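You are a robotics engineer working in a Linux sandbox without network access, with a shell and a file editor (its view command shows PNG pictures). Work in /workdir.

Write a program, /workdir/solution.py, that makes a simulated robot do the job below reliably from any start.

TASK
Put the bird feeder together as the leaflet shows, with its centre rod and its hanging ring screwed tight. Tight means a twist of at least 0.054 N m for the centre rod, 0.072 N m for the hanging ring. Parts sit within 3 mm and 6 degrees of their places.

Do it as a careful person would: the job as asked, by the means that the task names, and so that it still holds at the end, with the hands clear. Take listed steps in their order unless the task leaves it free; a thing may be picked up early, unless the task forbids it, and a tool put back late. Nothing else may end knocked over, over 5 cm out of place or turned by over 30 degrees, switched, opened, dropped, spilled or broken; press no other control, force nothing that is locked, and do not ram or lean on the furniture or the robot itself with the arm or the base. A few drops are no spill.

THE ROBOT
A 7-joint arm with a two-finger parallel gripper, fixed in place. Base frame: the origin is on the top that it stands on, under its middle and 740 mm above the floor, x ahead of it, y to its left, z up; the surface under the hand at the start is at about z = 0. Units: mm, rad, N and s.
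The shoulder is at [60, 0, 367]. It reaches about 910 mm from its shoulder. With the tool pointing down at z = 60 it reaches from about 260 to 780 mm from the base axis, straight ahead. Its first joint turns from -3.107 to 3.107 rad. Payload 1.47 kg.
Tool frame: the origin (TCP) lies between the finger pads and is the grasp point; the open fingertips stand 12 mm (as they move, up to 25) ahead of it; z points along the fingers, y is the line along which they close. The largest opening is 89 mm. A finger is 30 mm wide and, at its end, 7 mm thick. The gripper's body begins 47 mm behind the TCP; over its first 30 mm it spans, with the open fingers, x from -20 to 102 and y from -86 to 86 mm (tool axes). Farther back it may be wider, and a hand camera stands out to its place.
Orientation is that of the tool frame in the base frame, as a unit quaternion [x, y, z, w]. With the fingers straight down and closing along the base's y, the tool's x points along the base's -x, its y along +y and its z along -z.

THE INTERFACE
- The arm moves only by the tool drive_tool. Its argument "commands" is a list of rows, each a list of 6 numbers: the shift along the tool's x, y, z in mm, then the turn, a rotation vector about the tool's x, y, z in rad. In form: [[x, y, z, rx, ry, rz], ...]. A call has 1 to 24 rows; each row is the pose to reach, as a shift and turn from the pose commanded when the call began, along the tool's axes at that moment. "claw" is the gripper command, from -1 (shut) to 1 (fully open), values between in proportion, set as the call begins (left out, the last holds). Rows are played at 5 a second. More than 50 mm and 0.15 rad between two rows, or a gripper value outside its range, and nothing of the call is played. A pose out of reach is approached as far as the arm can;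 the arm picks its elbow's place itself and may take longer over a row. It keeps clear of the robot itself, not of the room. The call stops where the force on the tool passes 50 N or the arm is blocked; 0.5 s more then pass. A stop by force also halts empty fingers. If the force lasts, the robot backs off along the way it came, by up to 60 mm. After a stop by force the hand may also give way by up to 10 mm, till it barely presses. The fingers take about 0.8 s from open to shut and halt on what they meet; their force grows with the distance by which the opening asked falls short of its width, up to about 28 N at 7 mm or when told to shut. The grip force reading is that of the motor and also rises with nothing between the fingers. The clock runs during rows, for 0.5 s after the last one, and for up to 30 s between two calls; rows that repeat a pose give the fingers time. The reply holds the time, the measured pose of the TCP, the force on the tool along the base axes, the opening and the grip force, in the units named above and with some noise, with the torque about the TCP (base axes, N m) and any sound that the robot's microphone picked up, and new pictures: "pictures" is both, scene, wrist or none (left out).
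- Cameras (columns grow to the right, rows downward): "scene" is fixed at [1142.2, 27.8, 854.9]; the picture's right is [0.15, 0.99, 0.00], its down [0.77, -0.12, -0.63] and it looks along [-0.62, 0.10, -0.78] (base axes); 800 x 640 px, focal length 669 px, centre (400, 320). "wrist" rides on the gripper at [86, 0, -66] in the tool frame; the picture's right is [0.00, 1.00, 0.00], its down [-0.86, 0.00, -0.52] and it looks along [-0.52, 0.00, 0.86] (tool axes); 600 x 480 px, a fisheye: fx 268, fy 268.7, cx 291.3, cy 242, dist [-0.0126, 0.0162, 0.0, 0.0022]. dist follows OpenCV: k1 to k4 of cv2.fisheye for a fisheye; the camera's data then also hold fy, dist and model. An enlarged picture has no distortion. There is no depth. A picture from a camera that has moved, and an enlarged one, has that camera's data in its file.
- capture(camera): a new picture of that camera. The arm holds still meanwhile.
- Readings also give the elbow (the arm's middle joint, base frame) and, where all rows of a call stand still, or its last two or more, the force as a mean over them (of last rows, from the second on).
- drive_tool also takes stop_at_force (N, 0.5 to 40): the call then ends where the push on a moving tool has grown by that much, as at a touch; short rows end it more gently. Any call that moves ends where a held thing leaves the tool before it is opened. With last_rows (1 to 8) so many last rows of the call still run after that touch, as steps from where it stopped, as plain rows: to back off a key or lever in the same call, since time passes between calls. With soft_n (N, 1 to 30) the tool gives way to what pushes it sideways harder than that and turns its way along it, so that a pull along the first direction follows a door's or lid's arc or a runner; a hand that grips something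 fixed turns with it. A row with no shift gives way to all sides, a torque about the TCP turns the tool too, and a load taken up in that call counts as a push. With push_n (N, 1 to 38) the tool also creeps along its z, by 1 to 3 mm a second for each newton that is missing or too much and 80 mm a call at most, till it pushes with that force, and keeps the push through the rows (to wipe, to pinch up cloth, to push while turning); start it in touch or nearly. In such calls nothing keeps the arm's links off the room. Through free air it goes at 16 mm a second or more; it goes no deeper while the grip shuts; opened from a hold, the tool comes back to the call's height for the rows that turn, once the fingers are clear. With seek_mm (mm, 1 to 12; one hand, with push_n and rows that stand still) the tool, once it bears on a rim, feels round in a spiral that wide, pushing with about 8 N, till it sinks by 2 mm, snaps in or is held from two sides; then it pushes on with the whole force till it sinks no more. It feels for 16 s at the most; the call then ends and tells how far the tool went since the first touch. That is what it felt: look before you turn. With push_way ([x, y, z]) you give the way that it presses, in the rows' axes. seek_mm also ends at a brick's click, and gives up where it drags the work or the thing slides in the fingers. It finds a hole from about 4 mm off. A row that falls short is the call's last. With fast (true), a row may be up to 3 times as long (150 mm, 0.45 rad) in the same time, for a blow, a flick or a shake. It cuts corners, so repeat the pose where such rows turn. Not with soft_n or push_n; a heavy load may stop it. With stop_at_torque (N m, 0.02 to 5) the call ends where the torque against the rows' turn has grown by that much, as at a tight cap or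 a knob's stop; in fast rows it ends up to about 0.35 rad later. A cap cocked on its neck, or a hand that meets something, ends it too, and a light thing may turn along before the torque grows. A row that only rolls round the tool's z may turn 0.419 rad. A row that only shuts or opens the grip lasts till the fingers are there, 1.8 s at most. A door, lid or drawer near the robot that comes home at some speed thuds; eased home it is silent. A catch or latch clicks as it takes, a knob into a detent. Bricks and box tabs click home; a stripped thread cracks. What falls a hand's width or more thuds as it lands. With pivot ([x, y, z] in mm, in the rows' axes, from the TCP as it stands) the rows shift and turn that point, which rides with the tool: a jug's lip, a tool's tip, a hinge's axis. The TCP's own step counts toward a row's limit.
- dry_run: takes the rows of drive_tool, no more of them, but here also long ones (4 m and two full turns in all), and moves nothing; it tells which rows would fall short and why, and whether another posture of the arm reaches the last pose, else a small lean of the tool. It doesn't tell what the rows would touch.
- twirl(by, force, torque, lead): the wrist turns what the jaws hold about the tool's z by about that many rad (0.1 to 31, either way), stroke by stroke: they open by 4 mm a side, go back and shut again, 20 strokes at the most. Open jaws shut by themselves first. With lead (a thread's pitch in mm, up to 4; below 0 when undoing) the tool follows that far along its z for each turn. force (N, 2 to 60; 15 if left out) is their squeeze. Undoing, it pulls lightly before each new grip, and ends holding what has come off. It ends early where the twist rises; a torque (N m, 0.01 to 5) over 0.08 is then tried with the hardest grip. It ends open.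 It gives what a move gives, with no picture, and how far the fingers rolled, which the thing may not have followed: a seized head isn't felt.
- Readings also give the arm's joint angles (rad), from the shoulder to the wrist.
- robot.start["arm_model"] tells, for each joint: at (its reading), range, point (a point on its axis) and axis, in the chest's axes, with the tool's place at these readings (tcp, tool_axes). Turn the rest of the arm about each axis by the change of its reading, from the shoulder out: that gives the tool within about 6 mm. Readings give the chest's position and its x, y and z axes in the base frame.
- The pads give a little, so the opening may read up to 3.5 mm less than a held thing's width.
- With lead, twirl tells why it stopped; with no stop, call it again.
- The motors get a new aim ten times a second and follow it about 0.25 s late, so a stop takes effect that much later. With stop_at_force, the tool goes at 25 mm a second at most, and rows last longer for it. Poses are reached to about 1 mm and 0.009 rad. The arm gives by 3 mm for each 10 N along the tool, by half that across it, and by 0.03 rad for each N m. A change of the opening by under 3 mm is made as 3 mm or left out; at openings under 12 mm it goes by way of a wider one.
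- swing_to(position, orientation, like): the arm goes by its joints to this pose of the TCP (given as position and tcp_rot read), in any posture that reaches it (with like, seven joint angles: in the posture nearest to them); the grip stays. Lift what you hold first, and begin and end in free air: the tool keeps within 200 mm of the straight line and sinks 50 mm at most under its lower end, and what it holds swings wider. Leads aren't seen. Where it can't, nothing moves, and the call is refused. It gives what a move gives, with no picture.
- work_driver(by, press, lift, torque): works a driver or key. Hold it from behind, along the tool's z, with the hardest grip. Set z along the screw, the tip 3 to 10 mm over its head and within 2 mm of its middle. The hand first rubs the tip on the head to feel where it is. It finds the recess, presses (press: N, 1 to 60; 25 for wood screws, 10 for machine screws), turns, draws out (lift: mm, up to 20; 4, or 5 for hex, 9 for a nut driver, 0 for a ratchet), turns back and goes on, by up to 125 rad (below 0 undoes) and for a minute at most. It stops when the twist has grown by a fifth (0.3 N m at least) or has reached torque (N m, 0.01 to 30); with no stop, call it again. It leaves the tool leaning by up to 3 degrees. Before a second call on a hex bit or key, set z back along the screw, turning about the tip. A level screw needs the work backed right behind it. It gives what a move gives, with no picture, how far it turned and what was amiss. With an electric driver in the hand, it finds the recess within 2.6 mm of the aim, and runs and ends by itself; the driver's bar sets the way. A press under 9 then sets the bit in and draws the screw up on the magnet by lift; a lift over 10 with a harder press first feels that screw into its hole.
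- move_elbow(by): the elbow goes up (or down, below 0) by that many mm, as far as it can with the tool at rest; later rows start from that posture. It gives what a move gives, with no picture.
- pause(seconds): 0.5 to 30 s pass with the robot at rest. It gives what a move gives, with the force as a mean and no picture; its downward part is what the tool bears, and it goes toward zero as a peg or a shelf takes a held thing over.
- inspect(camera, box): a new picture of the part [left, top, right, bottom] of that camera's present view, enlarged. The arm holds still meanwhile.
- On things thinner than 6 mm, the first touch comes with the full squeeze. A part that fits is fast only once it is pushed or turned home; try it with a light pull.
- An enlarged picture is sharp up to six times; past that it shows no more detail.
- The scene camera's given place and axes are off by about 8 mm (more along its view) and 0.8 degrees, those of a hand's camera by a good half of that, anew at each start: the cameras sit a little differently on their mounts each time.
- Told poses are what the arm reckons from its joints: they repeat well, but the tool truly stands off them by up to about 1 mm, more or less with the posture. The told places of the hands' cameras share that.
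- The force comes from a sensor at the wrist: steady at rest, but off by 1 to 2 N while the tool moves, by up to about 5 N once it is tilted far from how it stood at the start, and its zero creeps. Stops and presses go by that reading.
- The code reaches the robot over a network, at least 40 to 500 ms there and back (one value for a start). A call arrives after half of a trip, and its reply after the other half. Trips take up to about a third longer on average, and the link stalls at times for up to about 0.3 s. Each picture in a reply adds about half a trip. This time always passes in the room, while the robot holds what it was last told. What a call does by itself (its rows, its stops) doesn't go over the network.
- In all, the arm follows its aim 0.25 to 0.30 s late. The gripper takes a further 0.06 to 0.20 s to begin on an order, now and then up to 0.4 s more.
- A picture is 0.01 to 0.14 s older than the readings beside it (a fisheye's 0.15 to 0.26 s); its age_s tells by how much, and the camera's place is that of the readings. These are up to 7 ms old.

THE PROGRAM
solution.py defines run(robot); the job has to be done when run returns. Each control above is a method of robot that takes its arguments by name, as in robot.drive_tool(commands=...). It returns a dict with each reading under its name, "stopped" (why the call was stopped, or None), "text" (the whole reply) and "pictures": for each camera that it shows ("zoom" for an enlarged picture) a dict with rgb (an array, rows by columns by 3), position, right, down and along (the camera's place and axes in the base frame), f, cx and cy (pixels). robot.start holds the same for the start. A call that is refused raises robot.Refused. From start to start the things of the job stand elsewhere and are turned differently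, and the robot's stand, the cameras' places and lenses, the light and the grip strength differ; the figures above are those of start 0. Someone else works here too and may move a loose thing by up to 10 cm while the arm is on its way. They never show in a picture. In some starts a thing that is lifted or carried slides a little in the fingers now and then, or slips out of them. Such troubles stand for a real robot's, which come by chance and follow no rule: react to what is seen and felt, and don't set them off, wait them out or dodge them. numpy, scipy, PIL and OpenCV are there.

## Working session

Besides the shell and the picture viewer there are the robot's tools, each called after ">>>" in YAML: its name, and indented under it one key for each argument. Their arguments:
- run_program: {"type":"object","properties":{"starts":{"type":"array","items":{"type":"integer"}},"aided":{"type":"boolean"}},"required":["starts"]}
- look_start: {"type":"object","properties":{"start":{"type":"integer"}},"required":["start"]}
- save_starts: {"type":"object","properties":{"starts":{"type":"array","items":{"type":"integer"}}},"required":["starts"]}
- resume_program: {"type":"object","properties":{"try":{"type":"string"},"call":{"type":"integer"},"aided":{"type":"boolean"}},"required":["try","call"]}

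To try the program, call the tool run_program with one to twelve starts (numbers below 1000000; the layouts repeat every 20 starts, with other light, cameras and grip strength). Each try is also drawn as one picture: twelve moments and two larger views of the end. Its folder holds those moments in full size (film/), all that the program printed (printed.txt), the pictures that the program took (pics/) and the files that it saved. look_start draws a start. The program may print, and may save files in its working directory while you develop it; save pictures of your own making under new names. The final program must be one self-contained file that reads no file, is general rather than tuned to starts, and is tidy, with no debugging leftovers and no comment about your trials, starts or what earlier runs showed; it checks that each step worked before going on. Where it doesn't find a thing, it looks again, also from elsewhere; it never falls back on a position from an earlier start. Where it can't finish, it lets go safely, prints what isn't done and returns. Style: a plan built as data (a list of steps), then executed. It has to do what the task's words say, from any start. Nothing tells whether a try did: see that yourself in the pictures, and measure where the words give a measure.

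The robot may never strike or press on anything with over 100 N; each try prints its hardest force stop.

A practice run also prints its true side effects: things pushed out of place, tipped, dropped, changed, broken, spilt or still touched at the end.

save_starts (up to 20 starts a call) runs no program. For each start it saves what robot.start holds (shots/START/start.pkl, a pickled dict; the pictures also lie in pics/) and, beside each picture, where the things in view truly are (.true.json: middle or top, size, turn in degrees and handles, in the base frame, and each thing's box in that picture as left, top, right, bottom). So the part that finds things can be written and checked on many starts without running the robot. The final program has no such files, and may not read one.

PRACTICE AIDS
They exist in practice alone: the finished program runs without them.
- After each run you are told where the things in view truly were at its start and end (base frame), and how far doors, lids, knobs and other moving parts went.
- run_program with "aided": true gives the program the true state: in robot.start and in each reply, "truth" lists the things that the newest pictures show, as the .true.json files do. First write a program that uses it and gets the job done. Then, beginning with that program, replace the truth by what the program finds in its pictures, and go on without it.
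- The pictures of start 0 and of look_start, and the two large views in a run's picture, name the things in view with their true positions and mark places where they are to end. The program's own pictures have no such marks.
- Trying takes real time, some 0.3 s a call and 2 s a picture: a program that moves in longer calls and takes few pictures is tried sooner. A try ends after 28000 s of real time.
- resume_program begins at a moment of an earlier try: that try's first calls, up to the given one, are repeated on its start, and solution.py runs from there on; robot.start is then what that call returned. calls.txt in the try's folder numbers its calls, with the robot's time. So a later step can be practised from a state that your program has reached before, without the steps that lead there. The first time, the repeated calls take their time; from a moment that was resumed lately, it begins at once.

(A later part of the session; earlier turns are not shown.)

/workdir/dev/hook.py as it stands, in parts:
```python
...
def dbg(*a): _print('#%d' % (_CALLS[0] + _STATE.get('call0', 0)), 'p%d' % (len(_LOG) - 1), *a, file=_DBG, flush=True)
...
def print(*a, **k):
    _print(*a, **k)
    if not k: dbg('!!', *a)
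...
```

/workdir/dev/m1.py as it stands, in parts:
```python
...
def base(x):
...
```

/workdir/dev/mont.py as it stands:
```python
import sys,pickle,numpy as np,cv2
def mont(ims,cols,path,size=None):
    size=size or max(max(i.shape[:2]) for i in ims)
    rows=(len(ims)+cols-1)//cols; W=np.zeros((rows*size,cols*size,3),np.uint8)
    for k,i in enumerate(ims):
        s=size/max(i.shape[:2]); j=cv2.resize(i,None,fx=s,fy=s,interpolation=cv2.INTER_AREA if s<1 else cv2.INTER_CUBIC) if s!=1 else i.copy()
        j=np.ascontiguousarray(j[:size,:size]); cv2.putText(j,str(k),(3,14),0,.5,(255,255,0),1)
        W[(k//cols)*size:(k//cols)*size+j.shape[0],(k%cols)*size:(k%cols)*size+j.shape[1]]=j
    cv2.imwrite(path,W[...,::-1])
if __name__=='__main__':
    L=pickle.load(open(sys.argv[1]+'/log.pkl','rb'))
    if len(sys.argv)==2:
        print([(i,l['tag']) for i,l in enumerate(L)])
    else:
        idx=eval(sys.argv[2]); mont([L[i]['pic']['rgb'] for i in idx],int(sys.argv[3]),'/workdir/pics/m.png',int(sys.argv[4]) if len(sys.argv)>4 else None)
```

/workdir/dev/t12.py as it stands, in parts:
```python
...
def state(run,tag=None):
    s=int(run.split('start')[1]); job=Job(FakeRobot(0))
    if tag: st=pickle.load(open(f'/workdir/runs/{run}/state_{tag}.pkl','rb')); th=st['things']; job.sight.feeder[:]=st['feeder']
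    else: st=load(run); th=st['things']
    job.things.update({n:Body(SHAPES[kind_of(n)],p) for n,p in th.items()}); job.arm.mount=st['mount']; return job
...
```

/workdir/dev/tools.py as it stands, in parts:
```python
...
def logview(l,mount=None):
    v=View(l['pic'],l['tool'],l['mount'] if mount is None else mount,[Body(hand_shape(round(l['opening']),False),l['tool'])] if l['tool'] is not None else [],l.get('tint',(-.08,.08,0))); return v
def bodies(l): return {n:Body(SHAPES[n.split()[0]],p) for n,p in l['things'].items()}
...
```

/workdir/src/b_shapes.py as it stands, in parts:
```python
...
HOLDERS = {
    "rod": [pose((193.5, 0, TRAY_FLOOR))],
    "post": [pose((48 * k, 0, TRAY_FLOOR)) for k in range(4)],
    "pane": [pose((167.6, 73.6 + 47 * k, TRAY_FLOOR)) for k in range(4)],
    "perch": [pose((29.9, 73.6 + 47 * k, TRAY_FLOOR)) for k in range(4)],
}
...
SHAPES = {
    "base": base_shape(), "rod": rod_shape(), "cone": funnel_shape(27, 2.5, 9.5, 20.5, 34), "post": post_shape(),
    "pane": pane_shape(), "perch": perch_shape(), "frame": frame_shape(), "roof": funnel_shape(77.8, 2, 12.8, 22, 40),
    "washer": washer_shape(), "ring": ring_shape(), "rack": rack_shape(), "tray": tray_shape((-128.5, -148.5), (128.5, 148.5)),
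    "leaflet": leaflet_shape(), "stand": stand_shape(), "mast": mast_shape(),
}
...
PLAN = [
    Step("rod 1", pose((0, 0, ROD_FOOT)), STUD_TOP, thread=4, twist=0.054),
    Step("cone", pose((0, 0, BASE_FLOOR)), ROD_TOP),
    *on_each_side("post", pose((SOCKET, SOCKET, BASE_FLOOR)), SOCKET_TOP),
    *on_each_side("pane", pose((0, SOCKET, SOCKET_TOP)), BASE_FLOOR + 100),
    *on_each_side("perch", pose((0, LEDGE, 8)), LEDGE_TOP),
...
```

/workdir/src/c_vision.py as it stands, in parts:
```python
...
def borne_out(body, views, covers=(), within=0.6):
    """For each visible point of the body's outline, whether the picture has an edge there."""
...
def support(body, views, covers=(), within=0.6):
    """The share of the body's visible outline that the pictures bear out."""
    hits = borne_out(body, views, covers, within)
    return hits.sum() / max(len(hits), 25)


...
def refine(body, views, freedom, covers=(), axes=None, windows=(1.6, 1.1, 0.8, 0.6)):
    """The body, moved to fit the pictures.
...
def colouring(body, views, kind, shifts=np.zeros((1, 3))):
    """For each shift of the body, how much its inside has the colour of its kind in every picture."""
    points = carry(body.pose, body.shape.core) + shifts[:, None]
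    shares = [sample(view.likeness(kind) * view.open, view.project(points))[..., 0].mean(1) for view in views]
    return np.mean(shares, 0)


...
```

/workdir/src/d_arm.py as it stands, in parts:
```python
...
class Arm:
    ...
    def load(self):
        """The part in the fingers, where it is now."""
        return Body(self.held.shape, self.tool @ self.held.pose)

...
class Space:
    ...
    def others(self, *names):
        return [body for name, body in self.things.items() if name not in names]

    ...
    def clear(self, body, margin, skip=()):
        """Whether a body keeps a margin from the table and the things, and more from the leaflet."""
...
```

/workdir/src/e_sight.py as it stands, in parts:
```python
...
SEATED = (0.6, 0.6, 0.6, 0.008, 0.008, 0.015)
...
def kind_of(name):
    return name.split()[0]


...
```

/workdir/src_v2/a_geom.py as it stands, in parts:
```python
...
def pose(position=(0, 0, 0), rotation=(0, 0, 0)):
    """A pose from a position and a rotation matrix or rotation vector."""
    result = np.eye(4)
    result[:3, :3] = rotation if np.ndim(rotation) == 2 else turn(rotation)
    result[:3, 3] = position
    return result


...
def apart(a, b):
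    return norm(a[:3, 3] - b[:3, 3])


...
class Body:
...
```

```bash
cd /workdir && cat src/g_job.py src/z_run.py; cat dev/hook.py dev/x1.py
```

```text
# ---------------------------------------------------------------- the job

ATTEMPTS = 24
TOUCH = 8.0
PITCH = 1.0

# Where a part that has landed on a rim is tried next.
POKES = [np.eye(4), spin(0.014), spin(-0.014),
         *(pose(way) for way in 0.9 * around(UP, 4)), *(pose(way) for way in 1.8 * around(UP, 8))]

# A thread is turned to an ample multiple of its least twist; if the fingers slip before, the lesser one will do.
AMPLE, ENOUGH = 1.75, 1.35


class Job:
    def __init__(self, robot):
        self.arm = Arm(robot)
        self.space = Space(self.arm)
        self.things = self.space.things
        self.sight = Sight(self.arm, self.space)
        self.planner = Planner(self.space)
        self.move, self.misses, self.tight = None, 0, set()

    def withdraw(self):
        """Draws the hand, and what it holds, out from among the things."""
        arm = self.arm
        for _ in range(8):
            if self.space.hand_clear(arm.tool, arm.opening, 4):
                return
            arm.line(raised(arm.tool, 25) if arm.held else backed(arm.tool, 25), 5, stop_at_force=15)

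    # Taking and letting go

    def hover(self, name, part, grip):
        """Goes to where the open fingers point at a part; part is its pose, turned to suit the grip."""
        self.things[name].pose = part
        if abs(self.arm.opening - grip.opening) > 3:
            self.arm.fingers(grip.opening)
        self.space.travel(backed(part @ grip.tool, HOVER))
        self.arm.rest()

    def reach(self, name, grip):
        arm, tool = self.arm, self.things[name].pose @ grip.tool
        arm.line(backed(tool, 40), rest=0)
        if not arm.line(tool, 4, stop_at_force=7) and apart(arm.tool, tool) > 2.5:
            self.back_off(grip, "the fingers met something on their way")

    def clamp(self, name, grip):
        self.arm.fingers(KINDS[kind_of(name)].shut)
        dbg("gap", self.arm.opening, self.arm.force)
        if not -min(3.8, 0.6 * grip.width) < self.arm.opening - grip.width < 2.5:
            self.back_off(grip, "the fingers did not close on the part")

    def back_off(self, grip, complaint=None):
        """Opens the fingers and draws them back; with a complaint, that grip is trusted less from now on."""
        arm, tool = self.arm, self.arm.tool
        if arm.opening < grip.opening - 3:
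            arm.fingers(grip.opening)
        arm.line(backed(tool, 25), 8, rest=0)
        arm.line(backed(tool, HOVER), rest=3)
        if complaint:
            self.planner.failed.append(tool)
            raise Trouble(complaint)

    def pick(self, step):
        """Takes the part, or else a spare one of its kind, and lifts it clear."""
        arm, name, things = self.arm, step.name, self.things
        if lean(things[name].pose) > 0.06:
            self.sight.study(name)
        self.move = move = self.planner.choose(step)
        if move is None:
            spares = [other for other in things if kind_of(other) == kind_of(name) and other not in self.sight.feeder]
            things.update(zip(spares, np.roll([things[other] for other in spares], 1)))
            raise Trouble("no grip is in reach")
        dbg("plan", name, "final" if move.place.final else move.place.guide, "grip", KINDS[kind_of(name)].grips.index(move.grip), xyz(move.start @ move.grip.tool)[:4])
        self.hover(name, move.start, move.grip)
        self.sight.confirm(name)
        if apart(things[name].pose, move.start) > 5:
            return
        lift = self.planner.lift(name)
        self.reach(name, move.grip)
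        self.clamp(name, move.grip)
        arm.held = Body(things[name].shape, inv(arm.tool) @ things.pop(name).pose)
        arm.held.pose[1, 3] = inv(move.grip.tool)[1, 3]
        if not arm.line(shifted(arm.tool, lift), 5, stop_at_force=14):
            raise Trouble("the part catches on something")

    # Putting

    def aim(self, step):
        """Brings the part over its place and measures both; returns the pose that it is to end in."""
        arm = self.arm
        for _ in range(4):
            place, seat = self.move.place, self.move.seat
            goal = self.planner.frame(place) @ seat
            tool = goal @ inv(arm.held.pose)
            self.space.travel(raised(tool, place.entry + 20))
            arm.rest()
            views = [arm.look(np.r_[arm.load.vertices, raised(goal, place.entry)[:3, 3] + 30 * around(UP, 6)], 10)]
            if not self.sight.measure_load(views):
                arm.fingers(0)
                raise Trouble("the part does not show in the fingers")
            if place.guide:
                views.append(arm.look(self.sight.whole(place.guide).vertices, 10))
                frame = self.sight.follow(place.guide, views)
                if frame is None:
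                    self.sight.relocate(place.guide)
                    self.replan(step)
                    continue
                goal = frame @ seat
            if distance(goal @ inv(arm.held.pose), tool) < 8:
                return goal
            self.replan(step)
        raise Trouble("the part and its place do not keep still")

    def replan(self, step, direct=True):
        """Plans anew for the part as it now sits in the fingers."""
        move = self.planner.choose(step, Grip(inv(self.arm.held.pose), self.move.grip.width), direct)
        dbg("replan", move and (move.place.final, move.place.guide))
        if move is None:
            raise Trouble("no place is in reach with this grip")
        self.move = move

    def lower(self, goal, place):
        """Lowers the part into its place. Where it lands on a rim, it is lifted off and tried a little aside."""
        arm, height, pokes = self.arm, place.entry + 3, list(POKES)
        while pokes:
            tried = goal @ pokes.pop(0)
            tool = tried @ inv(arm.held.pose)
            arm.line(raised(tool, height), 6)
            arm.line(raised(tool, 0 if place.drop else -8), 1.5, rest=0, stop_at_force=TOUCH)
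            before, height = height, (arm.load.pose - goal)[2, 3]
            dbg("lower", (arm.load.pose - goal)[:3, 3], arm.force)
            if height < -5:
                raise Trouble("nothing bears the part in its place")
            if height < 2.3:
                return
            if height < before - 7 and len(pokes) < len(POKES) - 1:
                goal, pokes = tried, POKES[1:]
            height += 2.5
        raise Trouble("the part does not go in")

    def put(self, step):
        """Sets the part in its place, lets go and looks at it. After repeated misses it is set aside for a new grip."""
        arm, name = self.arm, step.name
        self.misses += 1
        if self.misses > 6:
            raise Trouble("the part was set down", self.set_down(name))
        if self.misses == 4:
            self.replan(step, direct=False)
        goal = self.aim(step)
        place, seat = self.move.place, self.move.seat
        self.lower(goal, place)
        if place.final and step.thread:
            seat = seat @ spin(-self.start_thread(name))
        self.things[name], arm.held, self.misses = arm.load, None, 0
        self.back_off(self.move.grip)
        if place.guide:
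            self.sight.check(name, place.guide, raised(seat, -place.drop), place.entry + place.drop + 4)
        else:
            self.sight.study(name)

    def set_down(self, name):
        """Lowers the part onto a free spot just as it is held, and lets go; returns where that was."""
        arm, bearing = self.arm, self.arm.joints.bearing
        for spot in (place.seat[:3, 3] for place in self.planner.spots(name, 0, [0])):
            tool = spin(bearing(spot) - bearing(arm.tool[:3, 3])) @ arm.tool
            load = Body(arm.held.shape, tool @ arm.held.pose)
            tool = shifted(tool, spot + 15 * UP - (*load.centre[:2], load.vertices[:, 2].min()))
            angles = arm.joints.solve(tool)
            if angles is not None and self.space.free(tool, angles, self.move.grip.opening, 3):
                self.space.travel(raised(tool, 40))
                arm.line(raised(tool, -45), 2, stop_at_force=TOUCH)
                arm.held, self.misses = None, 0
                self.back_off(self.move.grip)
                return spot
        raise Trouble("there is no room to set the part down")

    # Screwing

    def start_thread(self, name):
        """Gives a part on its thread a first turn, as far as its grip allows; returns the angle."""
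        arm, grip = self.arm, Grip(inv(self.arm.held.pose), self.move.grip.width)
        start = arm.aim @ arm.held.pose
        poses = [raised(start @ spin(-angle), -0.5 - PITCH * angle / (2 * np.pi)) for angle in np.arange(0, 1.5, 0.1)]
        poses = poses[:1] + list(itertools.takewhile(lambda part: self.planner.effort(name, part, grip, UP) < 4, poses[1:]))
        arm.path([part @ grip.tool for part in poses], stop_at_force=12)
        dbg("start thread", len(poses), arm.force, arm.moment, arm.stopped)
        return heading(inv(arm.load.pose) @ start)

    def stroke(self, step, position, zero):
        """Turns to the end of the wrist's way, and on by small steps if the part resists; tells whether it is tight."""
        arm, twists = self.arm, []
        arm.roll(max(np.pi / 2 - arm.joints.wrist_turn(arm.aim), 0), position, 0.3, stop_at_torque=0.08)
        dbg("stroke", arm.tool[:3, 3] - position, arm.force, round(arm.moment[2] - zero, 3), "STOP" if arm.stopped else "")
        if not arm.stopped and arm.moment[2] - zero < 0.6 * step.twist:
            return False
        for _ in range(8):
            arm.roll(0.1, position, 0.3)
            twists.append(arm.moment[2] - zero)
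            if sum(twist > AMPLE * step.twist for twist in twists) == 2:
                break
        dbg("twists", np.array(twists) * 1000)
        return np.mean(sorted(twists)[-3:]) > ENOUGH * step.twist

    def on_axis(self, name):
        """A part's pose in the base's frame, set upright on the centre line."""
        local = inv(self.things["base"].pose) @ self.things[name].pose
        return pose(local[2, 3] * UP, (0, 0, heading(local)))

    def screw(self, step):
        """Screws a part home that stands on its thread, half a turn to each grip."""
        arm, name, part, base = self.arm, step.name, self.things[step.name], self.things["base"]
        grip, wrist_turn = KINDS[kind_of(name)].grips[0], arm.joints.wrist_turn
        around_it = Grip(grip.tool, 2 * norm(part.shape.vertices[:, :2], axis=1).max())
        self.hover(name, self.planner.cheapest(name, base.pose @ self.on_axis(name), grip, UP)[1], grip)
        self.sight.check(name, "base", self.on_axis(name), 6)
        part = self.things[name]
        part.pose = base.pose @ self.on_axis(name)
        self.reach(name, grip)
        for _ in range(2 * step.thread + 10):
            zero, start, position = arm.moment[2], wrist_turn(arm.aim), (part.pose @ grip.tool)[:3, 3]
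            self.clamp(name, grip)
            tight = self.stroke(step, position - (PITCH / 2 + 0.6) * UP, zero)
            angle = wrist_turn(arm.aim) - start
            sunk = min(PITCH * angle / (2 * np.pi), (part.pose - step.seat)[2, 3])
            part.pose = raised(part.pose @ spin(-angle), -sunk)
            if tight:
                dbg("tight with", (part.pose - step.seat)[2, 3].round(2), "mm left")
                self.back_off(around_it)
                self.sight.check(name, "base", level(self.on_axis(name), step.seat[2, 3]), step.thread + 2)
                if (self.things[name].pose - step.seat)[2, 3] > 2.6:
                    raise Trouble("the part is tight but not down")
                return self.tight.add(name)
            arm.fingers(around_it.opening)
            arm.roll(-np.pi * (wrist_turn(arm.aim) > 0.9), position - sunk * UP, 0.39)
        self.back_off(around_it, "the part does not get tight")

    # The steps

    def is_home(self, step):
        """Whether the part stands in its seat, or on its thread."""
        miss = inv(self.things["base"].pose @ step.seat) @ self.things[step.name].pose
        if step.thread:
            return norm(miss[:2, 3]) < 6 and lean(miss) < 0.2 and miss[2, 3] < step.thread + 3
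        return norm(miss[:3, 3]) < 2.6 and lean(miss) < 0.07

    def survey(self):
        for _ in range(3):
            try:
                return self.sight.survey()
            except Trouble as trouble:
                print(f"looking round: {trouble}")
        raise Trouble("the things of the job were not found")

    def fit(self, step):
        """Does whatever the part needs next, until it is in its place."""
        name = step.name
        clue = self.things["rack" if kind_of(name) in HOLDERS else "tray"].centre
        for _ in range(ATTEMPTS):
            try:
                self.withdraw()
                if self.arm.held:
                    self.put(step)
                elif name not in self.things:
                    self.sight.find(step, clue)
                elif not self.is_home(step):
                    self.pick(step)
                elif step.thread and name not in self.tight:
                    self.screw(step)
                else:
                    seat = level(self.on_axis(name), step.seat[2, 3]) if step.thread else step.seat
                    self.things[name].pose = self.things["base"].pose @ seat
                    return self.sight.feeder.append(name)
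            except Trouble as trouble:
                print(f"{name}: {trouble}")
                clue = clue if trouble.place is None else trouble.place
        raise Trouble(f"the {name} could not be fitted")

    def leave(self, name):
        """Sets down what is still in the fingers and lifts the hand clear."""
        arm = self.arm
        try:
            self.withdraw()
            if arm.held:
                self.set_down(name)
        except Trouble as trouble:
            print(f"leaving: {trouble}")
        arm.line(raised(arm.tool, max(300 - arm.tool[2, 3], 0)), 5, stop_at_force=15)


def run(robot):
    job = Job(robot)
    undone = [step.name for step in PLAN]
    try:
        job.survey()
        for step in PLAN:
            job.fit(step)
            undone.remove(step.name)
        undone = job.sight.review()
    except (Trouble, robot.Refused) as trouble:
        print(f"stopped: {trouble}")
        job.leave(undone[0] if undone else None)
    print(f"not done: {', '.join(undone)}" if undone else "the feeder is complete")


# ======== development hooks (not part of the final program)
import pickle as _pk, time as _time, traceback as _tb, sys as _sys
np.set_printoptions(precision=2, suppress=True, linewidth=220)
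_LOG = []; _CALLS = [0]; _STATE = {}
def xyz(T): return np.r_[T[:3, 3], np.degrees(heading(T)), np.degrees(lean(T))].round(2)
class _Robot:
    def __init__(s, r): s.r = r; s.start = r.start; s.Refused = r.Refused; s.f = open('calls.log', 'w')
    def __getattr__(s, name):
        def call(**k):
            t = _time.time(); a = getattr(s.r, name)(**k); _CALLS[0] += 1
            if a.get('truth'): _STATE['truth'] = a['truth']
            kk = {x: y for x, y in k.items() if x not in ('commands', 'like', 'orientation')}
            extra = [l for l in a['text'].split('\n') if l.split(':')[0] not in ('time', 'position', 'tcp_rot', 'ft_force', 'moment', 'finger_gap', 'grasp_force', 'joint angles', 'elbow', 'chest position', 'chest axes', "joints allow a turn about the tool's z of")] if name not in ('inspect', 'capture') else ''
            if name in ('inspect', 'capture'): print(_CALLS[0], name, kk, 'pic', len(_LOG), file=s.f, flush=True)
            else: print(_CALLS[0], name, kk, len(k.get('commands', ())), np.array(k['commands'][-1]) if 'commands' in k else '', '->', a.get('time'), a.get('position'), 'f', a.get('ft_force'), 'm', a.get('moment'), 'gap', a.get('finger_gap'), 'q', np.array(a.get('joint angles', [])), extra, '%.1fs' % (_time.time() - t), file=s.f, flush=True)
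            return a
        return call
_view_init = View.__init__
def _init(self, picture, tool=None, mount=None, *a, **k):
    _view_init(self, picture, tool, mount, *a, **k)
    arm = _STATE.get('arm'); space = _STATE.get('space')
    self.index = len(_LOG)
    _LOG.append(dict(pic=picture, tint=self.tint, tool=tool, mount=mount, call=_CALLS[0], opening=arm and arm.opening, truth=_STATE.get('truth'),
                     held=arm and arm.held and (_kind(arm.held), arm.held.pose.copy()),
                     things=space and {n: b.pose.copy() for n, b in space.things.items()}))
View.__init__ = _init
def _kind(body): return [k for k, v in SHAPES.items() if v is body.shape][0]
_space_init = Space.__init__
def _sinit(self, arm): _space_init(self, arm); _STATE.update(arm=arm, space=self)
Space.__init__ = _sinit
_DBG = open('dbg.log', 'w')
def dbg(*a): _print('#%d' % (_CALLS[0] + _STATE.get('call0', 0)), 'p%d' % (len(_LOG) - 1), *a, file=_DBG, flush=True)
_print = print
def print(*a, **k):
    _print(*a, **k)
    if not k: dbg('!!', *a)
_run = run
def run(robot):
    t = _time.time()
    try:
        (dev_main if 'dev_main' in globals() else _run)(_Robot(robot))
    except Exception:
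        _tb.print_exc(file=_sys.stdout); _tb.print_exc(file=_DBG); _DBG.flush()
    finally:
        sp = _STATE.get('space')
        _pk.dump(dict(views=_LOG, things=sp and {n: b.pose for n, b in sp.things.items()}, mount=sp and sp.arm.mount), open('log.pkl', 'wb'))
        print('calls', _CALLS[0], 'pictures', len(_LOG), 'real %.0f s' % (_time.time() - t), 'cpu %.0f s' % _time.process_time())

def _save(job, tag):
    _pk.dump(dict(things={n: b.pose for n, b in job.things.items()}, mount=job.arm.mount, tint=job.arm.tint, feeder=job.sight.feeder, call=_CALLS[0] + _STATE.get('call0', 0),
                  wrist={k: v for k, v in _LOG[0]['pic'].items()}), open('state_%s.pkl' % tag.replace(' ', ''), 'wb'))
    print('==', tag, 'call', _CALLS[0] + _STATE.get('call0', 0), 'real %.0f' % (_time.time() - _T0))
_T0 = _time.time()
def dev_main(robot):
    if RESUME:
        st = _pk.load(open(RESUME, 'rb')); robot.start.setdefault('pictures', {})['wrist'] = st['wrist']; _STATE['call0'] = st['call']
    job = Job(robot)
    if RESUME:
        job.things.update({n: Body(SHAPES[kind_of(n)], p) for n, p in st['things'].items()}); job.arm.mount = st['mount']; job.arm.tint = st['tint']; job.sight.feeder[:] = st['feeder']
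    else:
        job.survey(); _save(job, 'survey')
    for step in PLAN:
        if LAST == 'survey': return
        if step.name not in job.sight.feeder:
            job.fit(step); _save(job, step.name)
            if step.name == LAST: return
    print('review', job.sight.review())
```

```bash
cd /workdir && cat dev/t13.py dev/t12.py dev/t11.py dev/t7.py dev/v.py dev/ed.py; ls runs runs/017*; ls shots
```

```text
from t12 import *
def at(run,ids,name,bare=False):
    L=load(run); job=state(run); job.things.clear(); job.things.update(bodies(L['views'][ids[-1]+1 if ids[-1]+1<len(L['views']) else ids[-1]])); V=[logview(L['views'][i]) for i in ids]
    return job,V
if __name__=='__main__':
    job,V=at('017_start1',[45,46],'post 4'); b=job.things['post 4']; rng=np.random.default_rng(0)
    for k in range(6):
        s=Body(b.shape,pose(b.centre+rng.uniform(-4,4,3)*(k>0),rng.uniform(-.15,.15,3)*(k>0))@pose(-b.centre)@b.pose)
        t=time.time(); f=lean_into_place(s,V,job.sight.covers('post 4'),9); print(f.centre,xyz(f.pose)[3:],np.degrees(np.arcsin(f.pose[2,0])).round(1),'%.2f'%support(f,V,job.sight.covers('post 4')),'%.1fs'%(time.time()-t))
    job,V=at('017_start1',[6,7],'post 3')
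    t=time.time(); job.sight.spot('post 3',V,job.things['rack'].centre,230); print(time.time()-t, job.things.get('post 3') and job.things['post 3'].centre)
    job.things.pop('perch 2');job.sight.spot('perch 2',V,job.things['rack'].centre,230); print(job.things['perch 2'].centre)
from t11 import *
def state(run,tag=None):
    s=int(run.split('start')[1]); job=Job(FakeRobot(0))
    if tag: st=pickle.load(open(f'/workdir/runs/{run}/state_{tag}.pkl','rb')); th=st['things']; job.sight.feeder[:]=st['feeder']
    else: st=load(run); th=st['things']
    job.things.update({n:Body(SHAPES[kind_of(n)],p) for n,p in th.items()}); job.arm.mount=st['mount']; return job
if __name__=='__main__':
    job=state('017_start1'); report(job,'post 4'); report(job,'perch 2')
    job=state('017_start5'); step=PLAN[6]; report(job,'pane 1',job.things['base'].pose@step.seat,102)
    print(xyz(job.things['leaflet'].pose),xyz(job.things['base'].pose))
from t7 import *
from collections import Counter
def why(job,name,part,grip,lift):
    P=job.planner; tool,wide=part@grip.tool,grip.opening
    if tool[2,2]>-.45: return 'tilt'
    if abs(P.joints.wrist_turn(tool))>WRIST_LIMIT: return 'wrist'
    checks=[(tool,wide,.7),(shifted(tool,lift),grip.width,3),(backed(tool,HOVER),wide,5),(tool,grip.width,.7)]+[(shifted(tool,h*unit(lift)),grip.width,2) for h in np.arange(12,norm(lift),20)]+[(backed(tool,d),wide,2) for d in (15,35)]
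    for k,(at,o,m) in enumerate(checks):
        b=Body(hand_shape(round(o)),at)
        if b.vertices[:,2].min()<m: return 'table'
        for n,other in job.things.items():
            need=m+ROUGHLY_KNOWN.get(n,0)
            if n!=name and gap_between(b,other,need)<need: return '%s@%d'%(n,k)
    post=[P.joints.solve(at) for at,_,_ in checks[:3]]
    if any(a is None for a in post): return 'ik'+''.join('x' if a is None else '-' for a in post)
    if not all(job.space.links_clear(a,5) for a in post): return 'links'
    if np.ptp(post,axis=0).max()>.9: return 'ptp'
    return 'ok'
def report(job,name,part=None,lift=None):
    kind=kind_of(name); part=job.things[name].pose if part is None else part; lift=job.planner.lift(name) if lift is None else lift
    print(name,xyz(part),'lift',lift)
    for k,g in enumerate(KINDS[kind].grips):
        c=Counter(why(job,name,part@a,g,lift) for a in KINDS[kind].symmetries)
        if set(c)!={'tilt'} and (kind!='frame' or k<22): print('  g%d'%k,dict(c))
if __name__=='__main__':
    job=nominal(int(sys.argv[1])); name=sys.argv[2]
    for step in PLAN:
        if step.name==name: break
        job.things[step.name].pose=job.things['base'].pose@step.seat
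    print({n:xyz(b.pose)[[0,1,3]] for n,b in job.things.items() if n in ('base','rack','tray','leaflet')})
    report(job,name)
    if len(sys.argv)>3: report(job,name,job.things['base'].pose@step.seat,(step.mouth-step.seat[2,3]+20)*UP)
from tools import *
import time
# offline planning of a whole job on nominal places
def nominal(s):
    T=truth(s); arm,sp=fake(s); job=Job(FakeRobot(s)); th=job.things
    g=lambda n:[t for t in T if t['name']==n]
    P=lambda t,z:pose((*t['centre'][:2],z),(0,0,rad(t['yaw'])))
    th['base']=Body(SHAPES['base'],P(g('feeder base')[0],0)); th['rack']=Body(SHAPES['rack'],P(g('grooved post')[0],0)); [th.__setitem__(f'{k} {n}',Body(SHAPES[k],th['rack'].pose@h)) for k,H in HOLDERS.items() for n,h in enumerate(H,1)]
    tr=P(g('copper roof')[0],0)@pose((-41,-61,0)); th['tray']=Body(SHAPES['tray'],tr)
    for kind,p in dict(frame=(-61,-83),roof=(41,61),cone=(71,-88),washer=(-84,19),ring=(-84,101.5)).items(): th[kind]=Body(SHAPES[kind],tr@pose((*p,4)))
    v=View(start(s)['pictures']['scene']); a=heading(th['rack'].pose); b=th['base'].pose; b=b@spin(np.round(wrap(a-heading(b))/(np.pi/2))*np.pi/2)
    th['leaflet']=search(Body(SHAPES['leaflet'],b@pose((0,200,0))),[v],130,.25,finest=3)
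    return job
def solve(job,step,quiet=False):
    out=[]
    for _ in range(4):
        t=time.time(); m=job.planner.choose(step)
        if m is None: return out+['NONE %.0fs'%(time.time()-t)]
        job.things[step.name].pose=raised(job.planner.frame(m.place)@m.seat,-m.place.drop)
        out.append('%s/g%d%s'%('F' if m.place.final else m.place.guide or ('lie' if lean(m.seat)>.5 else 'spot'),KINDS[kind_of(step.name)].grips.index(m.grip),'(%.0fs)'%(time.time()-t) if time.time()-t>3 else ''))
        if job.is_home(step): return out
    return out+['LOOP']
if __name__=='__main__':
  for s in eval(sys.argv[1]):
    job=nominal(s); print('start',s,*['%s:%s'%(step.name,'>'.join(solve(job,step))) for step in PLAN],flush=True)
from tools import *
# v.py run idx,idx,.. [raw]  : logged pictures with the model (as known when taken) drawn in
L=load(sys.argv[1]); ims=[]; raw=len(sys.argv)>3 and 'r' in sys.argv[3]; nxt=len(sys.argv)>3 and 'n' in sys.argv[3]
for i in eval('['+sys.argv[2]+']'):
    l=L['views'][i]; v=logview(l); src=L['views'][i+1] if nxt and i+1<len(L['views']) else (dict(things=L['things']) if nxt else l)
    B=[b for n,b in bodies(src).items() if n not in('stand','mast','leaflet')]
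    if l['held']: B.append(Body(SHAPES[l['held'][0]],l['tool']@l['held'][1]))
    im=cv2.resize(v.rgb,(600,600*v.size[1]//v.size[0])); im=(255*(im/255.)**.75).astype(np.uint8); k=600/v.size[0]
    if not raw:
        for j,b in enumerate(B):
            P=visible_edges(b,v,[o for o in B if o is not b],5)[0]
            for u in (v.project(P)+.5)*k-.5: cv2.circle(im,tuple((u*16).astype(int).tolist()),12,(255,0,255) if not(l['held'] and b is B[-1]) else (0,255,255),-1,16,4)
    cv2.putText(im,'%d #%d'%(i,l['call']),(5,20),0,.6,(255,255,0),2); ims.append(im)
show(ims,int(sys.argv[4]) if len(sys.argv)>4 else 3)
def edit(p,*pairs):
    p='/workdir/src/'+p; s=open(p).read()
    for a,b in pairs:
        assert a in s,(p,a)
        s=s.replace(a,b)
    open(p,'w').write(s)
def cut(p,a,b,new):
    p='/workdir/src/'+p; s=open(p).read(); i=s.index(a); j=s.index(b,i) if b else len(s)
    open(p,'w').write(s[:i]+new+s[j:])
runs:
002_start0
004_start0
005_start0
006_start0
007_start0
008_start0
009_start0
010_start0
010_start1
010_start4
010_start5
011_start0
012_start0
013_start0
014_start0
015_start0
016_start0
017_start0
017_start1
017_start4
017_start5

runs/017_start0:
calls.log
calls.txt
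dbg.log
film
film.png
log.pkl
pics
printed.txt
solution.py
state_cone.pkl
state_frame.pkl
state_pane1.pkl
state_pane2.pkl
state_pane3.pkl
state_pane4.pkl
state_perch1.pkl
state_perch2.pkl
state_perch3.pkl
state_perch4.pkl
state_post1.pkl
state_post2.pkl
state_post3.pkl
state_post4.pkl
state_ring.pkl
state_rod1.pkl
state_roof.pkl
state_survey.pkl
state_washer.pkl

runs/017_start1:
calls.log
calls.txt
dbg.log
film
film.png
log.pkl
pics
printed.txt
solution.py
state_cone.pkl
state_post1.pkl
state_post2.pkl
state_post3.pkl
state_rod1.pkl
state_survey.pkl

runs/017_start4:
calls.log
calls.txt
dbg.log
film
film.png
log.pkl
pics
printed.txt
solution.py
state_cone.pkl
state_frame.pkl
state_pane1.pkl
state_pane2.pkl
state_pane3.pkl
state_pane4.pkl
state_perch1.pkl
state_perch2.pkl
state_perch3.pkl
state_perch4.pkl
state_post1.pkl
state_post2.pkl
state_post3.pkl
state_post4.pkl
state_ring.pkl
state_rod1.pkl
state_roof.pkl
state_survey.pkl
state_washer.pkl

runs/017_start5:
calls.log
calls.txt
dbg.log
film
film.png
log.pkl
pics
printed.txt
solution.py
state_cone.pkl
state_post1.pkl
state_post2.pkl
state_post3.pkl
state_post4.pkl
state_rod1.pkl
state_survey.pkl
0
1
2
20
21
22
23
24
25
26
28
29
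3
4
41
44
45
48
5
6
8
9
```

```bash
cd /workdir && cat dev/tools.py | head -60; grep -E "above|confirm|survey|spot|study|load|follow" runs/017_start0/dbg.log | head -120 | cut -c1-150
```

```text
import sys,pickle,glob,json; sys.path.insert(0,'/workdir/dev')
import numpy as np
np.set_printoptions(precision=2,suppress=True,linewidth=200)
for f in sorted(glob.glob('/workdir/src/*.py')): exec(compile(open(f).read(),f,'exec'),globals())
from mont import mont
M0=np.array([[0,1,0],[-.8557,0,-.5175],[-.5175,0,.8557]]).T; m0=np.array([86,0,-66.])
def overlay(view,bodies,covers=(),crop=True,size=600,pad=15,gamma=1):
    U=[view.project(visible_edges(b,view,covers,3)[0]) for b in bodies]; A=np.vstack(U)
    lo,hi=np.zeros(2,int),view.size
    if crop and len(A): lo=np.maximum(A.min(0)-pad,0).astype(int); hi=np.minimum(A.max(0)+pad,view.size).astype(int)
    im=view.rgb[lo[1]:hi[1],lo[0]:hi[0]]; k=size/max(im.shape[:2]); im=cv2.resize(im,None,fx=k,fy=k,interpolation=cv2.INTER_CUBIC)
    if gamma!=1: im=(255*(im/255.)**gamma).astype(np.uint8)
    for j,V in enumerate(U):
        for u in (V-lo+.5)*k-.5: cv2.circle(im,tuple((u*16).astype(int).tolist()),11,[(255,0,255),(0,255,255),(255,255,0)][j%3],-1,16,4)
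    return im
def oldview(l,cal=pickle.load(open('/workdir/dev/cal0.pkl','rb'))):
    if l['camera']=='scene': return View(l['pic'])
    T=told_pose(l['pic'])[:3,:3]@M0.T
    return View(l['pic'],pose(l['pic']['position']-T@m0-[1.2,-1.2,0],T),pose(m0+cal[3:],turn(cal[:3])@M0))
def start(s): return pickle.load(open(f'/workdir/shots/{s}/start.pkl','rb'))
def truth(s): return json.load(open(f'/workdir/shots/{s}/pics/000_scene.true.json'))['things']
def show(ims,cols=3,size=None): mont(ims,min(cols,len(ims)),'/workdir/pics/m.png',size)
def xyz(T): return np.r_[T[:3,3],np.degrees(heading(T)),np.degrees(lean(T))]
def load(run):
    L=pickle.load(open(f'/workdir/runs/{run}/log.pkl','rb')); return L
def logview(l,mount=None):
    v=View(l['pic'],l['tool'],l['mount'] if mount is None else mount,[Body(hand_shape(round(l['opening']),False),l['tool'])] if l['tool'] is not None else [],l.get('tint',(-.08,.08,0))); return v
def bodies(l): return {n:Body(SHAPES[n.split()[0]],p) for n,p in l['things'].items()}
class FakeRobot:
    def __init__(s,n): s.start=start(n)
def fake(n,things=None,mount=None,tool=None):
    arm=Arm(FakeRobot(n)); sp=Space(arm)
    if things: sp.things.update({k:Body(SHAPES[k.split()[0]],p.copy()) for k,p in things.items()})
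    if mount is not None: arm.mount=mount
    if tool is not None: arm.tool=tool; arm.angles=arm.joints.solve(tool)
    return arm,sp
def dbg(*a): print(*a)
#21 p7 survey rack [430.86 254.61   0.   135.1    0.  ] lost []
#27 p9 survey tray [ 712.67 -142.53    0.    132.93    0.  ] lost ['ring', 'washer', 'roof', 'frame', 'cone']
#27 p9 spot ring 0.64 [ 696.   -272.92    4.    129.71    0.  ]
#27 p9 spot washer 0.86 [ 756.01 -217.3     4.     -5.43    0.  ]
#27 p9 spot roof 0.80 [ 639.94 -154.25    4.     -0.81    0.  ]
#27 p9 spot frame 0.94 [ 815.45 -130.1     4.     42.95    0.  ]
#27 p9 spot cone 0.88 [729.32 -30.1    4.    -5.58   0.  ]
#27 p9 !! == survey call 27 real 89
#31 p10 confirm rod 1 0.98 [-0.13  0.38 -0.03  0.  ]
#40 p11 load 0.93 [ 0.63 -0.37 -0.12] [0.01 0.   0.14]
#41 p12 follow base 0.92 [-0.1   0.33  0.2   0.03]
#49 p14 follow base 0.92 [ 0.34 -0.39  0.3   0.07]
#49 p14 above rod 1 0.56 [ 0.15  0.35 -0.3 ] 0.56 1.2
#54 p16 follow base 0.92 [-0.37 -0.07  0.01 -0.05]
#54 p16 above rod 1 0.53 [-0.09 -0.27 -0.11] 0.53 1.3
#100 p18 follow base 0.94 [-0.5   0.14  0.1  -1.04]
#100 p18 above rod 1 0.60 [ 0.09  0.3  -0.11] 0.62 1.3
#104 p19 confirm cone 0.98 [-0.1  -0.41  0.1   0.  ]
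#112 p20 load 0.93 [-0.07  0.32 -0.06] [ 0.02  0.03 -0.25]
#113 p21 follow base 0.89 [-0.57  0.15 -0.74 -0.09]
#124 p23 follow base 0.88 [ 0.54 -0.31 -0.02  0.  ]
#124 p23 above cone 0.97 [ 0.35  0.21 -0.14] 0.79 -0.2
#127 p24 confirm post 1 0.97 [ 0.35  0.13  0.   -0.39]
#135 p25 load 0.95 [-0.95  0.81 -0.31] [ 0.1   0.04 -0.09]
#136 p26 follow base 0.92 [ 0.01 -0.24 -0.04  0.04]
#143 p28 follow base 0.93 [-0.32 -0.15  0.22  0.13]
#143 p28 above post 1 0.97 [0.42 0.95 0.59] 0.96 1.7
#146 p29 confirm post 2 0.96 [ 0.73  0.55  0.04 -0.79]
#153 p30 load 0.95 [-1.1   0.82 -0.21] [ 0.06 -0.15 -0.09]
#154 p31 follow base 0.92 [ 0.54  0.37 -0.05  0.02]
#161 p33 follow base 0.92 [-0.07  0.08 -0.16  0.02]
#161 p33 above post 2 0.98 [0.32 0.89 0.58] 0.97 1.7
#164 p34 confirm post 3 0.94 [ 0.55  0.35  0.   -0.01]
#173 p35 load 0.95 [-0.58  0.69 -0.01] [ 0.49  0.46 -0.01]
#174 p36 follow base 0.94 [-0.23  0.02 -0.14 -0.08]
#181 p38 follow base 0.93 [0.28 0.08 0.1  0.15]
#181 p38 above post 3 0.89 [0.18 0.8  0.51] 0.90 1.7
#184 p39 confirm post 4 0.98 [ 0.2   0.21 -0.02 -0.16]
#192 p40 load 0.94 [ 0.02 -0.46 -0.24] [ 0.34  0.72 -0.16]
#193 p41 follow base 0.95 [-0.15 -0.12  0.24 -0.19]
#200 p43 follow base 0.93 [-0.02  0.05  0.05 -0.02]
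#200 p43 above post 4 0.92 [ 0.67 -0.15 -0.04] 0.91 1.7
#205 p44 confirm pane 1 0.98 [ 1.6  -1.23  0.01 -0.07]
#214 p45 load 0.91 [ 0.45 -0.35 -0.21] [ 0.18 -0.04 -0.13]
#215 p46 follow base 0.88 [ 0.03 -0.22 -0.18  0.  ]
#224 p48 follow base 0.91 [-0.01 -0.06 -0.32  0.07]
#224 p48 above pane 1 0.48 [ 0.24 -0.22 -0.69] 0.47 2.2
#228 p49 confirm pane 2 0.99 [ 1.66 -1.38  0.01 -0.18]
#236 p50 load 0.89 [ 0.46 -0.38 -0.04] [ 0.07  0.01 -0.41]
#237 p51 follow base 0.83 [-0.44  0.36 -0.59  0.06]
#246 p53 follow base 0.69 [ 0.48 -0.28 -0.46 -0.02]
#246 p53 above pane 2 0.48 [-0.14  0.37 -0.37] 0.49 2.3
#249 p54 confirm pane 3 0.99 [ 1.42 -0.71  0.01 -0.1 ]
#258 p55 load 0.92 [ 0.07 -0.33 -0.12] [ 0.22  0.06 -0.22]
#259 p56 follow base 0.75 [ 0.03  0.39 -0.21 -0.18]
#268 p58 follow base 0.79 [ 0.06 -0.28  0.21  0.12]
#268 p58 above pane 3 0.50 [ 0.19 -0.25 -0.65] 0.55 1.8
#273 p59 confirm pane 4 0.91 [-1.24  1.09 -0.03 -0.07]
#281 p60 load 0.90 [-0.41  0.02 -0.1 ] [0.38 0.25 0.  ]
#282 p61 follow base 0.69 [0.2  0.5  0.07 0.04]
#291 p63 follow base 0.62 [-0.27 -0.09  0.19 -0.03]
#291 p63 above pane 4 0.48 [-0.05  0.25 -0.49] 0.52 1.8
#296 p64 confirm perch 1 0.97 [-0.56  0.17 -0.09 -0.04]
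#304 p65 load 0.93 [-0.09  0.03 -0.32] [ 0.1  -0.59 -0.16]
#305 p66 follow base 0.71 [ 0.27 -0.91 -0.2   0.16]
#318 p68 follow base 0.78 [-0.08  0.49 -0.1  -0.06]
#318 p68 above perch 1 0.97 [ 0.8  -0.1   0.22] 0.97 0.9
#321 p69 confirm perch 2 0.99 [-0.44  0.19 -0.1   0.03]
#329 p70 load 0.90 [ 0.04  0.02 -0.38] [-0.45 -0.54 -0.29]
#330 p71 follow base 0.65 [ 0.26  0.1  -0.56  0.02]
#343 p73 follow base 0.68 [-0.15  0.04 -0.18 -0.08]
#343 p73 above perch 2 0.93 [-0.54  0.24  0.3 ] 0.94 1.1
#346 p74 confirm perch 3 0.99 [ 0.03  0.06 -0.07 -0.04]
#355 p75 load 0.96 [-0.22  0.03 -0.44] [ 0.71 -0.44 -0.22]
#356 p76 follow base 0.68 [-0.14 -0.4   0.35  0.11]
#369 p78 follow base 0.71 [0.09 0.29 0.4  0.01]
#369 p78 above perch 3 0.97 [ 0.12 -0.52 -0.  ] 0.97 0.7
#374 p79 confirm perch 4 0.99 [ 0.13 -0.25 -0.13  0.06]
#383 p80 load 0.91 [-0.16  0.34 -0.31] [ 0.43 -0.32 -0.03]
#384 p81 follow base 0.68 [-0.11  0.38  0.23 -0.09]
#397 p83 follow base 0.73 [-0.05 -0.59  0.4   0.1 ]
#397 p83 above perch 4 0.95 [ 0.3   0.19 -0.23] 0.90 0.9
#401 p84 confirm frame 1.00 [ 0.18 -0.27  0.4   0.  ]
#408 p85 load 0.97 [ 0.53 -0.4  -0.03] [-0.06 -0.02  0.06]
#409 p86 follow base 0.91 [-0.48  0.82 -0.26 -0.14]
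#418 p88 follow base 0.92 [ 0.22 -0.05  0.54  0.09]
#418 p88 above frame 0.96 [-0.14  0.31  0.26] 0.94 0.4
#423 p89 confirm roof 0.86 [ 0.04  0.06  0.2  -0.09]
#431 p90 load 0.88 [ 0.47 -0.35 -0.06] [ 0.22 -0.    0.25]
#432 p91 follow base 0.87 [ 0.61 -0.62  0.16  0.  ]
#440 p93 follow base 0.91 [-0.47  0.63  0.1  -0.01]
#440 p93 above roof 0.84 [ 0.25 -0.26  0.39] 0.83 0.5
#444 p94 confirm washer 0.97 [-0.5   0.24 -0.02  0.  ]
#453 p95 confirm washer 0.94 [ 0.14 -0.28 -0.01  0.01]
#460 p96 load 0.86 [-5.48 12.46 -0.29] [-0.39 -0.44 21.95]
#461 p97 follow base 0.84 [ 0.22 -0.57  0.72  0.36]
#466 p98 load 0.79 [ 0.31  0.63 -0.06] [-0.09 -0.16  1.61]
#467 p99 follow base 0.80 [ 0.18  0.02  0.64 -0.1 ]
#474 p101 follow base 0.78 [-0.09 -0.26  0.88 -0.06]
#474 p101 above washer 0.91 [-0.29 -0.24 -0.32] 0.92 0.3
#478 p102 confirm ring 0.98 [-0.65  0.16  0.09  3.04]
#485 p103 load 0.72 [ 0.72 -0.41 -0.01] [-0.33 -0.07  0.41]
#486 p104 follow base 0.80 [-0.3   0.19  0.21 -0.07]
#494 p106 follow base 0.80 [ 0.29 -0.12  0.37 -0.27]
#494 p106 above ring 0.98 [-0.27 -0.28  0.38] 0.98 1.2
#498 p108 follow base 0.82 [0.03 0.05 0.83 0.13]
#498 p108 above ring 0.94 [ 0.47  0.54 -0.03] 0.94 0.8
#558 p110 follow base 0.79 [ 0.39 -0.56  0.25 -0.19]
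#558 p110 above ring 0.99 [-0.02  0.02  1.16] 0.99 2.0
```

```bash
cd /workdir/dev && cat > t14.py <<'EOF'
from t12 import *
import re
for run in ('017_start0','017_start4'):
    L=load(run); job=state(run)
    for line in open(f'/workdir/runs/{run}/dbg.log'):
        m=re.match(r'#\d+ p(\d+) above (\w+)( \d)? ',line)
        if not m: continue
        i=int(m[1]); name=m[2]+(m[3] or ''); kind=m[2]
        if kind not in('pane','rod','post','perch'): continue
        job.things.clear(); job.things.update(bodies(L['views'][i])); V=[logview(L['views'][k]) for k in (i-1,i)]
        cov=job.space.others(name); k=[s.name for s in PLAN].index(name); base=job.things['base'].pose
        def sup(p):
            b=refine(Body(SHAPES[kind],p),V,SEATED,cov); h=borne_out(b,V,cov); return '%.2f(%d) c%.2f'%(support(b,V,cov),len(h),colouring(b,V,kind)[0])
        out=[sup(job.things[name].pose)]
        if kind!='rod':
            n=int(name[-1])
            for s in PLAN[k+1:]:
                if kind_of(s.name)==kind: out.append(sup(base@s.seat))
        print(run[-1],name,out)
    # absent in holders: confirm views
    for line in open(f'/workdir/runs/{run}/dbg.log'):
        m=re.match(r'#\d+ p(\d+) confirm (pane|post|perch) (\d) ',line)
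        if not m or m[3]=='1': continue
        i=int(m[1]); kind=m[2]; job.things.clear(); job.things.update(bodies(L['views'][i])); V=[logview(L['views'][i])]
        out=[]
        for h in HOLDERS[kind]:
            p=job.things['rack'].pose@h; own=[n for n,b in job.things.items() if kind_of(n)==kind and apart(b.pose,p)<5]; cov=job.space.others(*own)
            b=refine(Body(SHAPES[kind],p),V,SEATED,cov); out.append('%s%.2f(%d)'%('+' if own else '-',support(b,V,cov),len(borne_out(b,V,cov))))
        print(run[-1],'holders',kind,out)
EOF
timeout 500 python3 t14.py 2>&1 | cut -c1-170
```

```text
0 rod 1 ['0.97(470) c0.09']
0 rod 1 ['0.99(468) c0.07']
0 rod 1 ['0.93(483) c0.12']
0 post 1 ['0.98(755) c0.45', '0.16(239) c0.00', '0.28(277) c0.00', '0.23(308) c0.00']
0 post 2 ['0.98(749) c0.52', '0.98(761) c0.53', '0.13(247) c0.00']
0 post 3 ['0.93(910) c0.28', '0.51(128) c0.00']
0 post 4 ['0.91(752) c0.43']
0 pane 1 ['0.86(116) c0.08', '0.33(109) c0.11', '0.48(99) c0.11', '0.43(168) c0.08']
0 pane 2 ['0.74(116) c0.11', '0.83(133) c0.09', '0.21(114) c0.33']
0 pane 3 ['0.84(116) c0.12', '0.33(172) c0.13']
0 pane 4 ['0.81(120) c0.12']
0 perch 1 ['0.97(264) c0.53', '0.03(52) c0.01', '0.21(37) c0.00', '0.35(75) c0.00']
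0 perch 2 ['0.97(245) c0.28', '0.97(249) c0.29', '0.22(41) c0.00']
0 perch 3 ['0.98(266) c0.50', '0.40(79) c0.00']
0 perch 4 ['0.94(269) c0.59']
0 holders post ['-0.05(339)', '+0.97(633)', '+1.00(283)', '+0.00(0)']
0 holders post ['-0.00(0)', '-0.07(359)', '+0.95(628)', '+1.00(278)']
0 holders post ['-0.00(0)', '-0.00(0)', '-0.08(332)', '+0.94(628)']
0 holders pane ['-0.19(230)', '+0.99(236)', '+0.97(235)', '+0.00(0)']
0 holders pane ['-0.01(5)', '-0.41(230)', '+1.00(231)', '+0.99(230)']
0 holders pane ['-0.00(0)', '-0.00(0)', '-0.15(235)', '+0.91(231)']
0 holders perch ['-0.37(186)', '+0.99(209)', '+1.00(207)', '+0.00(0)']
0 holders perch ['-0.00(0)', '-0.43(165)', '+0.99(206)', '+0.99(209)']
0 holders perch ['-0.00(0)', '-0.00(0)', '-0.41(165)', '+0.96(210)']
4 rod 1 ['0.95(472) c0.12']
4 rod 1 ['0.94(470) c0.07']
4 rod 1 ['0.94(486) c0.10']
4 post 1 ['0.99(626) c0.43', '0.16(239) c0.00', '0.19(314) c0.00', '0.32(277) c0.00']
4 post 2 ['0.88(616) c0.19', '0.94(626) c0.23', '0.30(336) c0.00']
4 post 3 ['1.00(608) c0.22', '0.24(52) c0.00']
4 post 4 ['0.98(622) c0.43']
4 pane 1 ['0.93(129) c0.12', '0.30(111) c0.10', '0.49(97) c0.15', '0.37(183) c0.11']
4 pane 2 ['0.99(124) c0.12', '0.98(138) c0.13', '0.47(164) c0.11']
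4 pane 3 ['0.97(114) c0.11', '0.14(181) c0.13']
4 pane 4 ['0.98(131) c0.11']
4 perch 1 ['0.97(244) c0.64', '0.10(37) c0.00', '0.12(23) c0.00', '0.51(57) c0.00']
4 perch 2 ['0.95(242) c0.58', '0.95(242) c0.51', '0.31(38) c0.00']
4 perch 3 ['0.95(243) c0.67', '0.43(57) c0.00']
4 perch 4 ['0.90(253) c0.58']
4 holders post ['-0.08(291)', '+0.97(518)', '+1.00(286)', '+0.00(0)']
4 holders post ['-0.00(0)', '-0.08(287)', '+0.98(522)', '+1.00(285)']
4 holders post ['-0.00(0)', '-0.00(0)', '-0.08(289)', '+1.00(518)']
4 holders pane ['-0.21(230)', '+1.00(198)', '+0.94(230)', '+0.00(0)']
4 holders pane ['-0.00(0)', '-0.32(230)', '+0.96(197)', '+0.95(230)']
4 holders pane ['-0.00(0)', '-0.00(0)', '-0.16(230)', '+0.95(198)']
4 holders perch ['-0.00(0)', '-0.00(0)', '+0.00(0)', '+0.99(94)']
4 holders perch ['-0.00(0)', '-0.41(166)', '+0.98(205)', '+0.98(208)']
4 holders perch ['-0.00(0)', '-0.00(0)', '-0.10(187)', '+0.99(213)']
```

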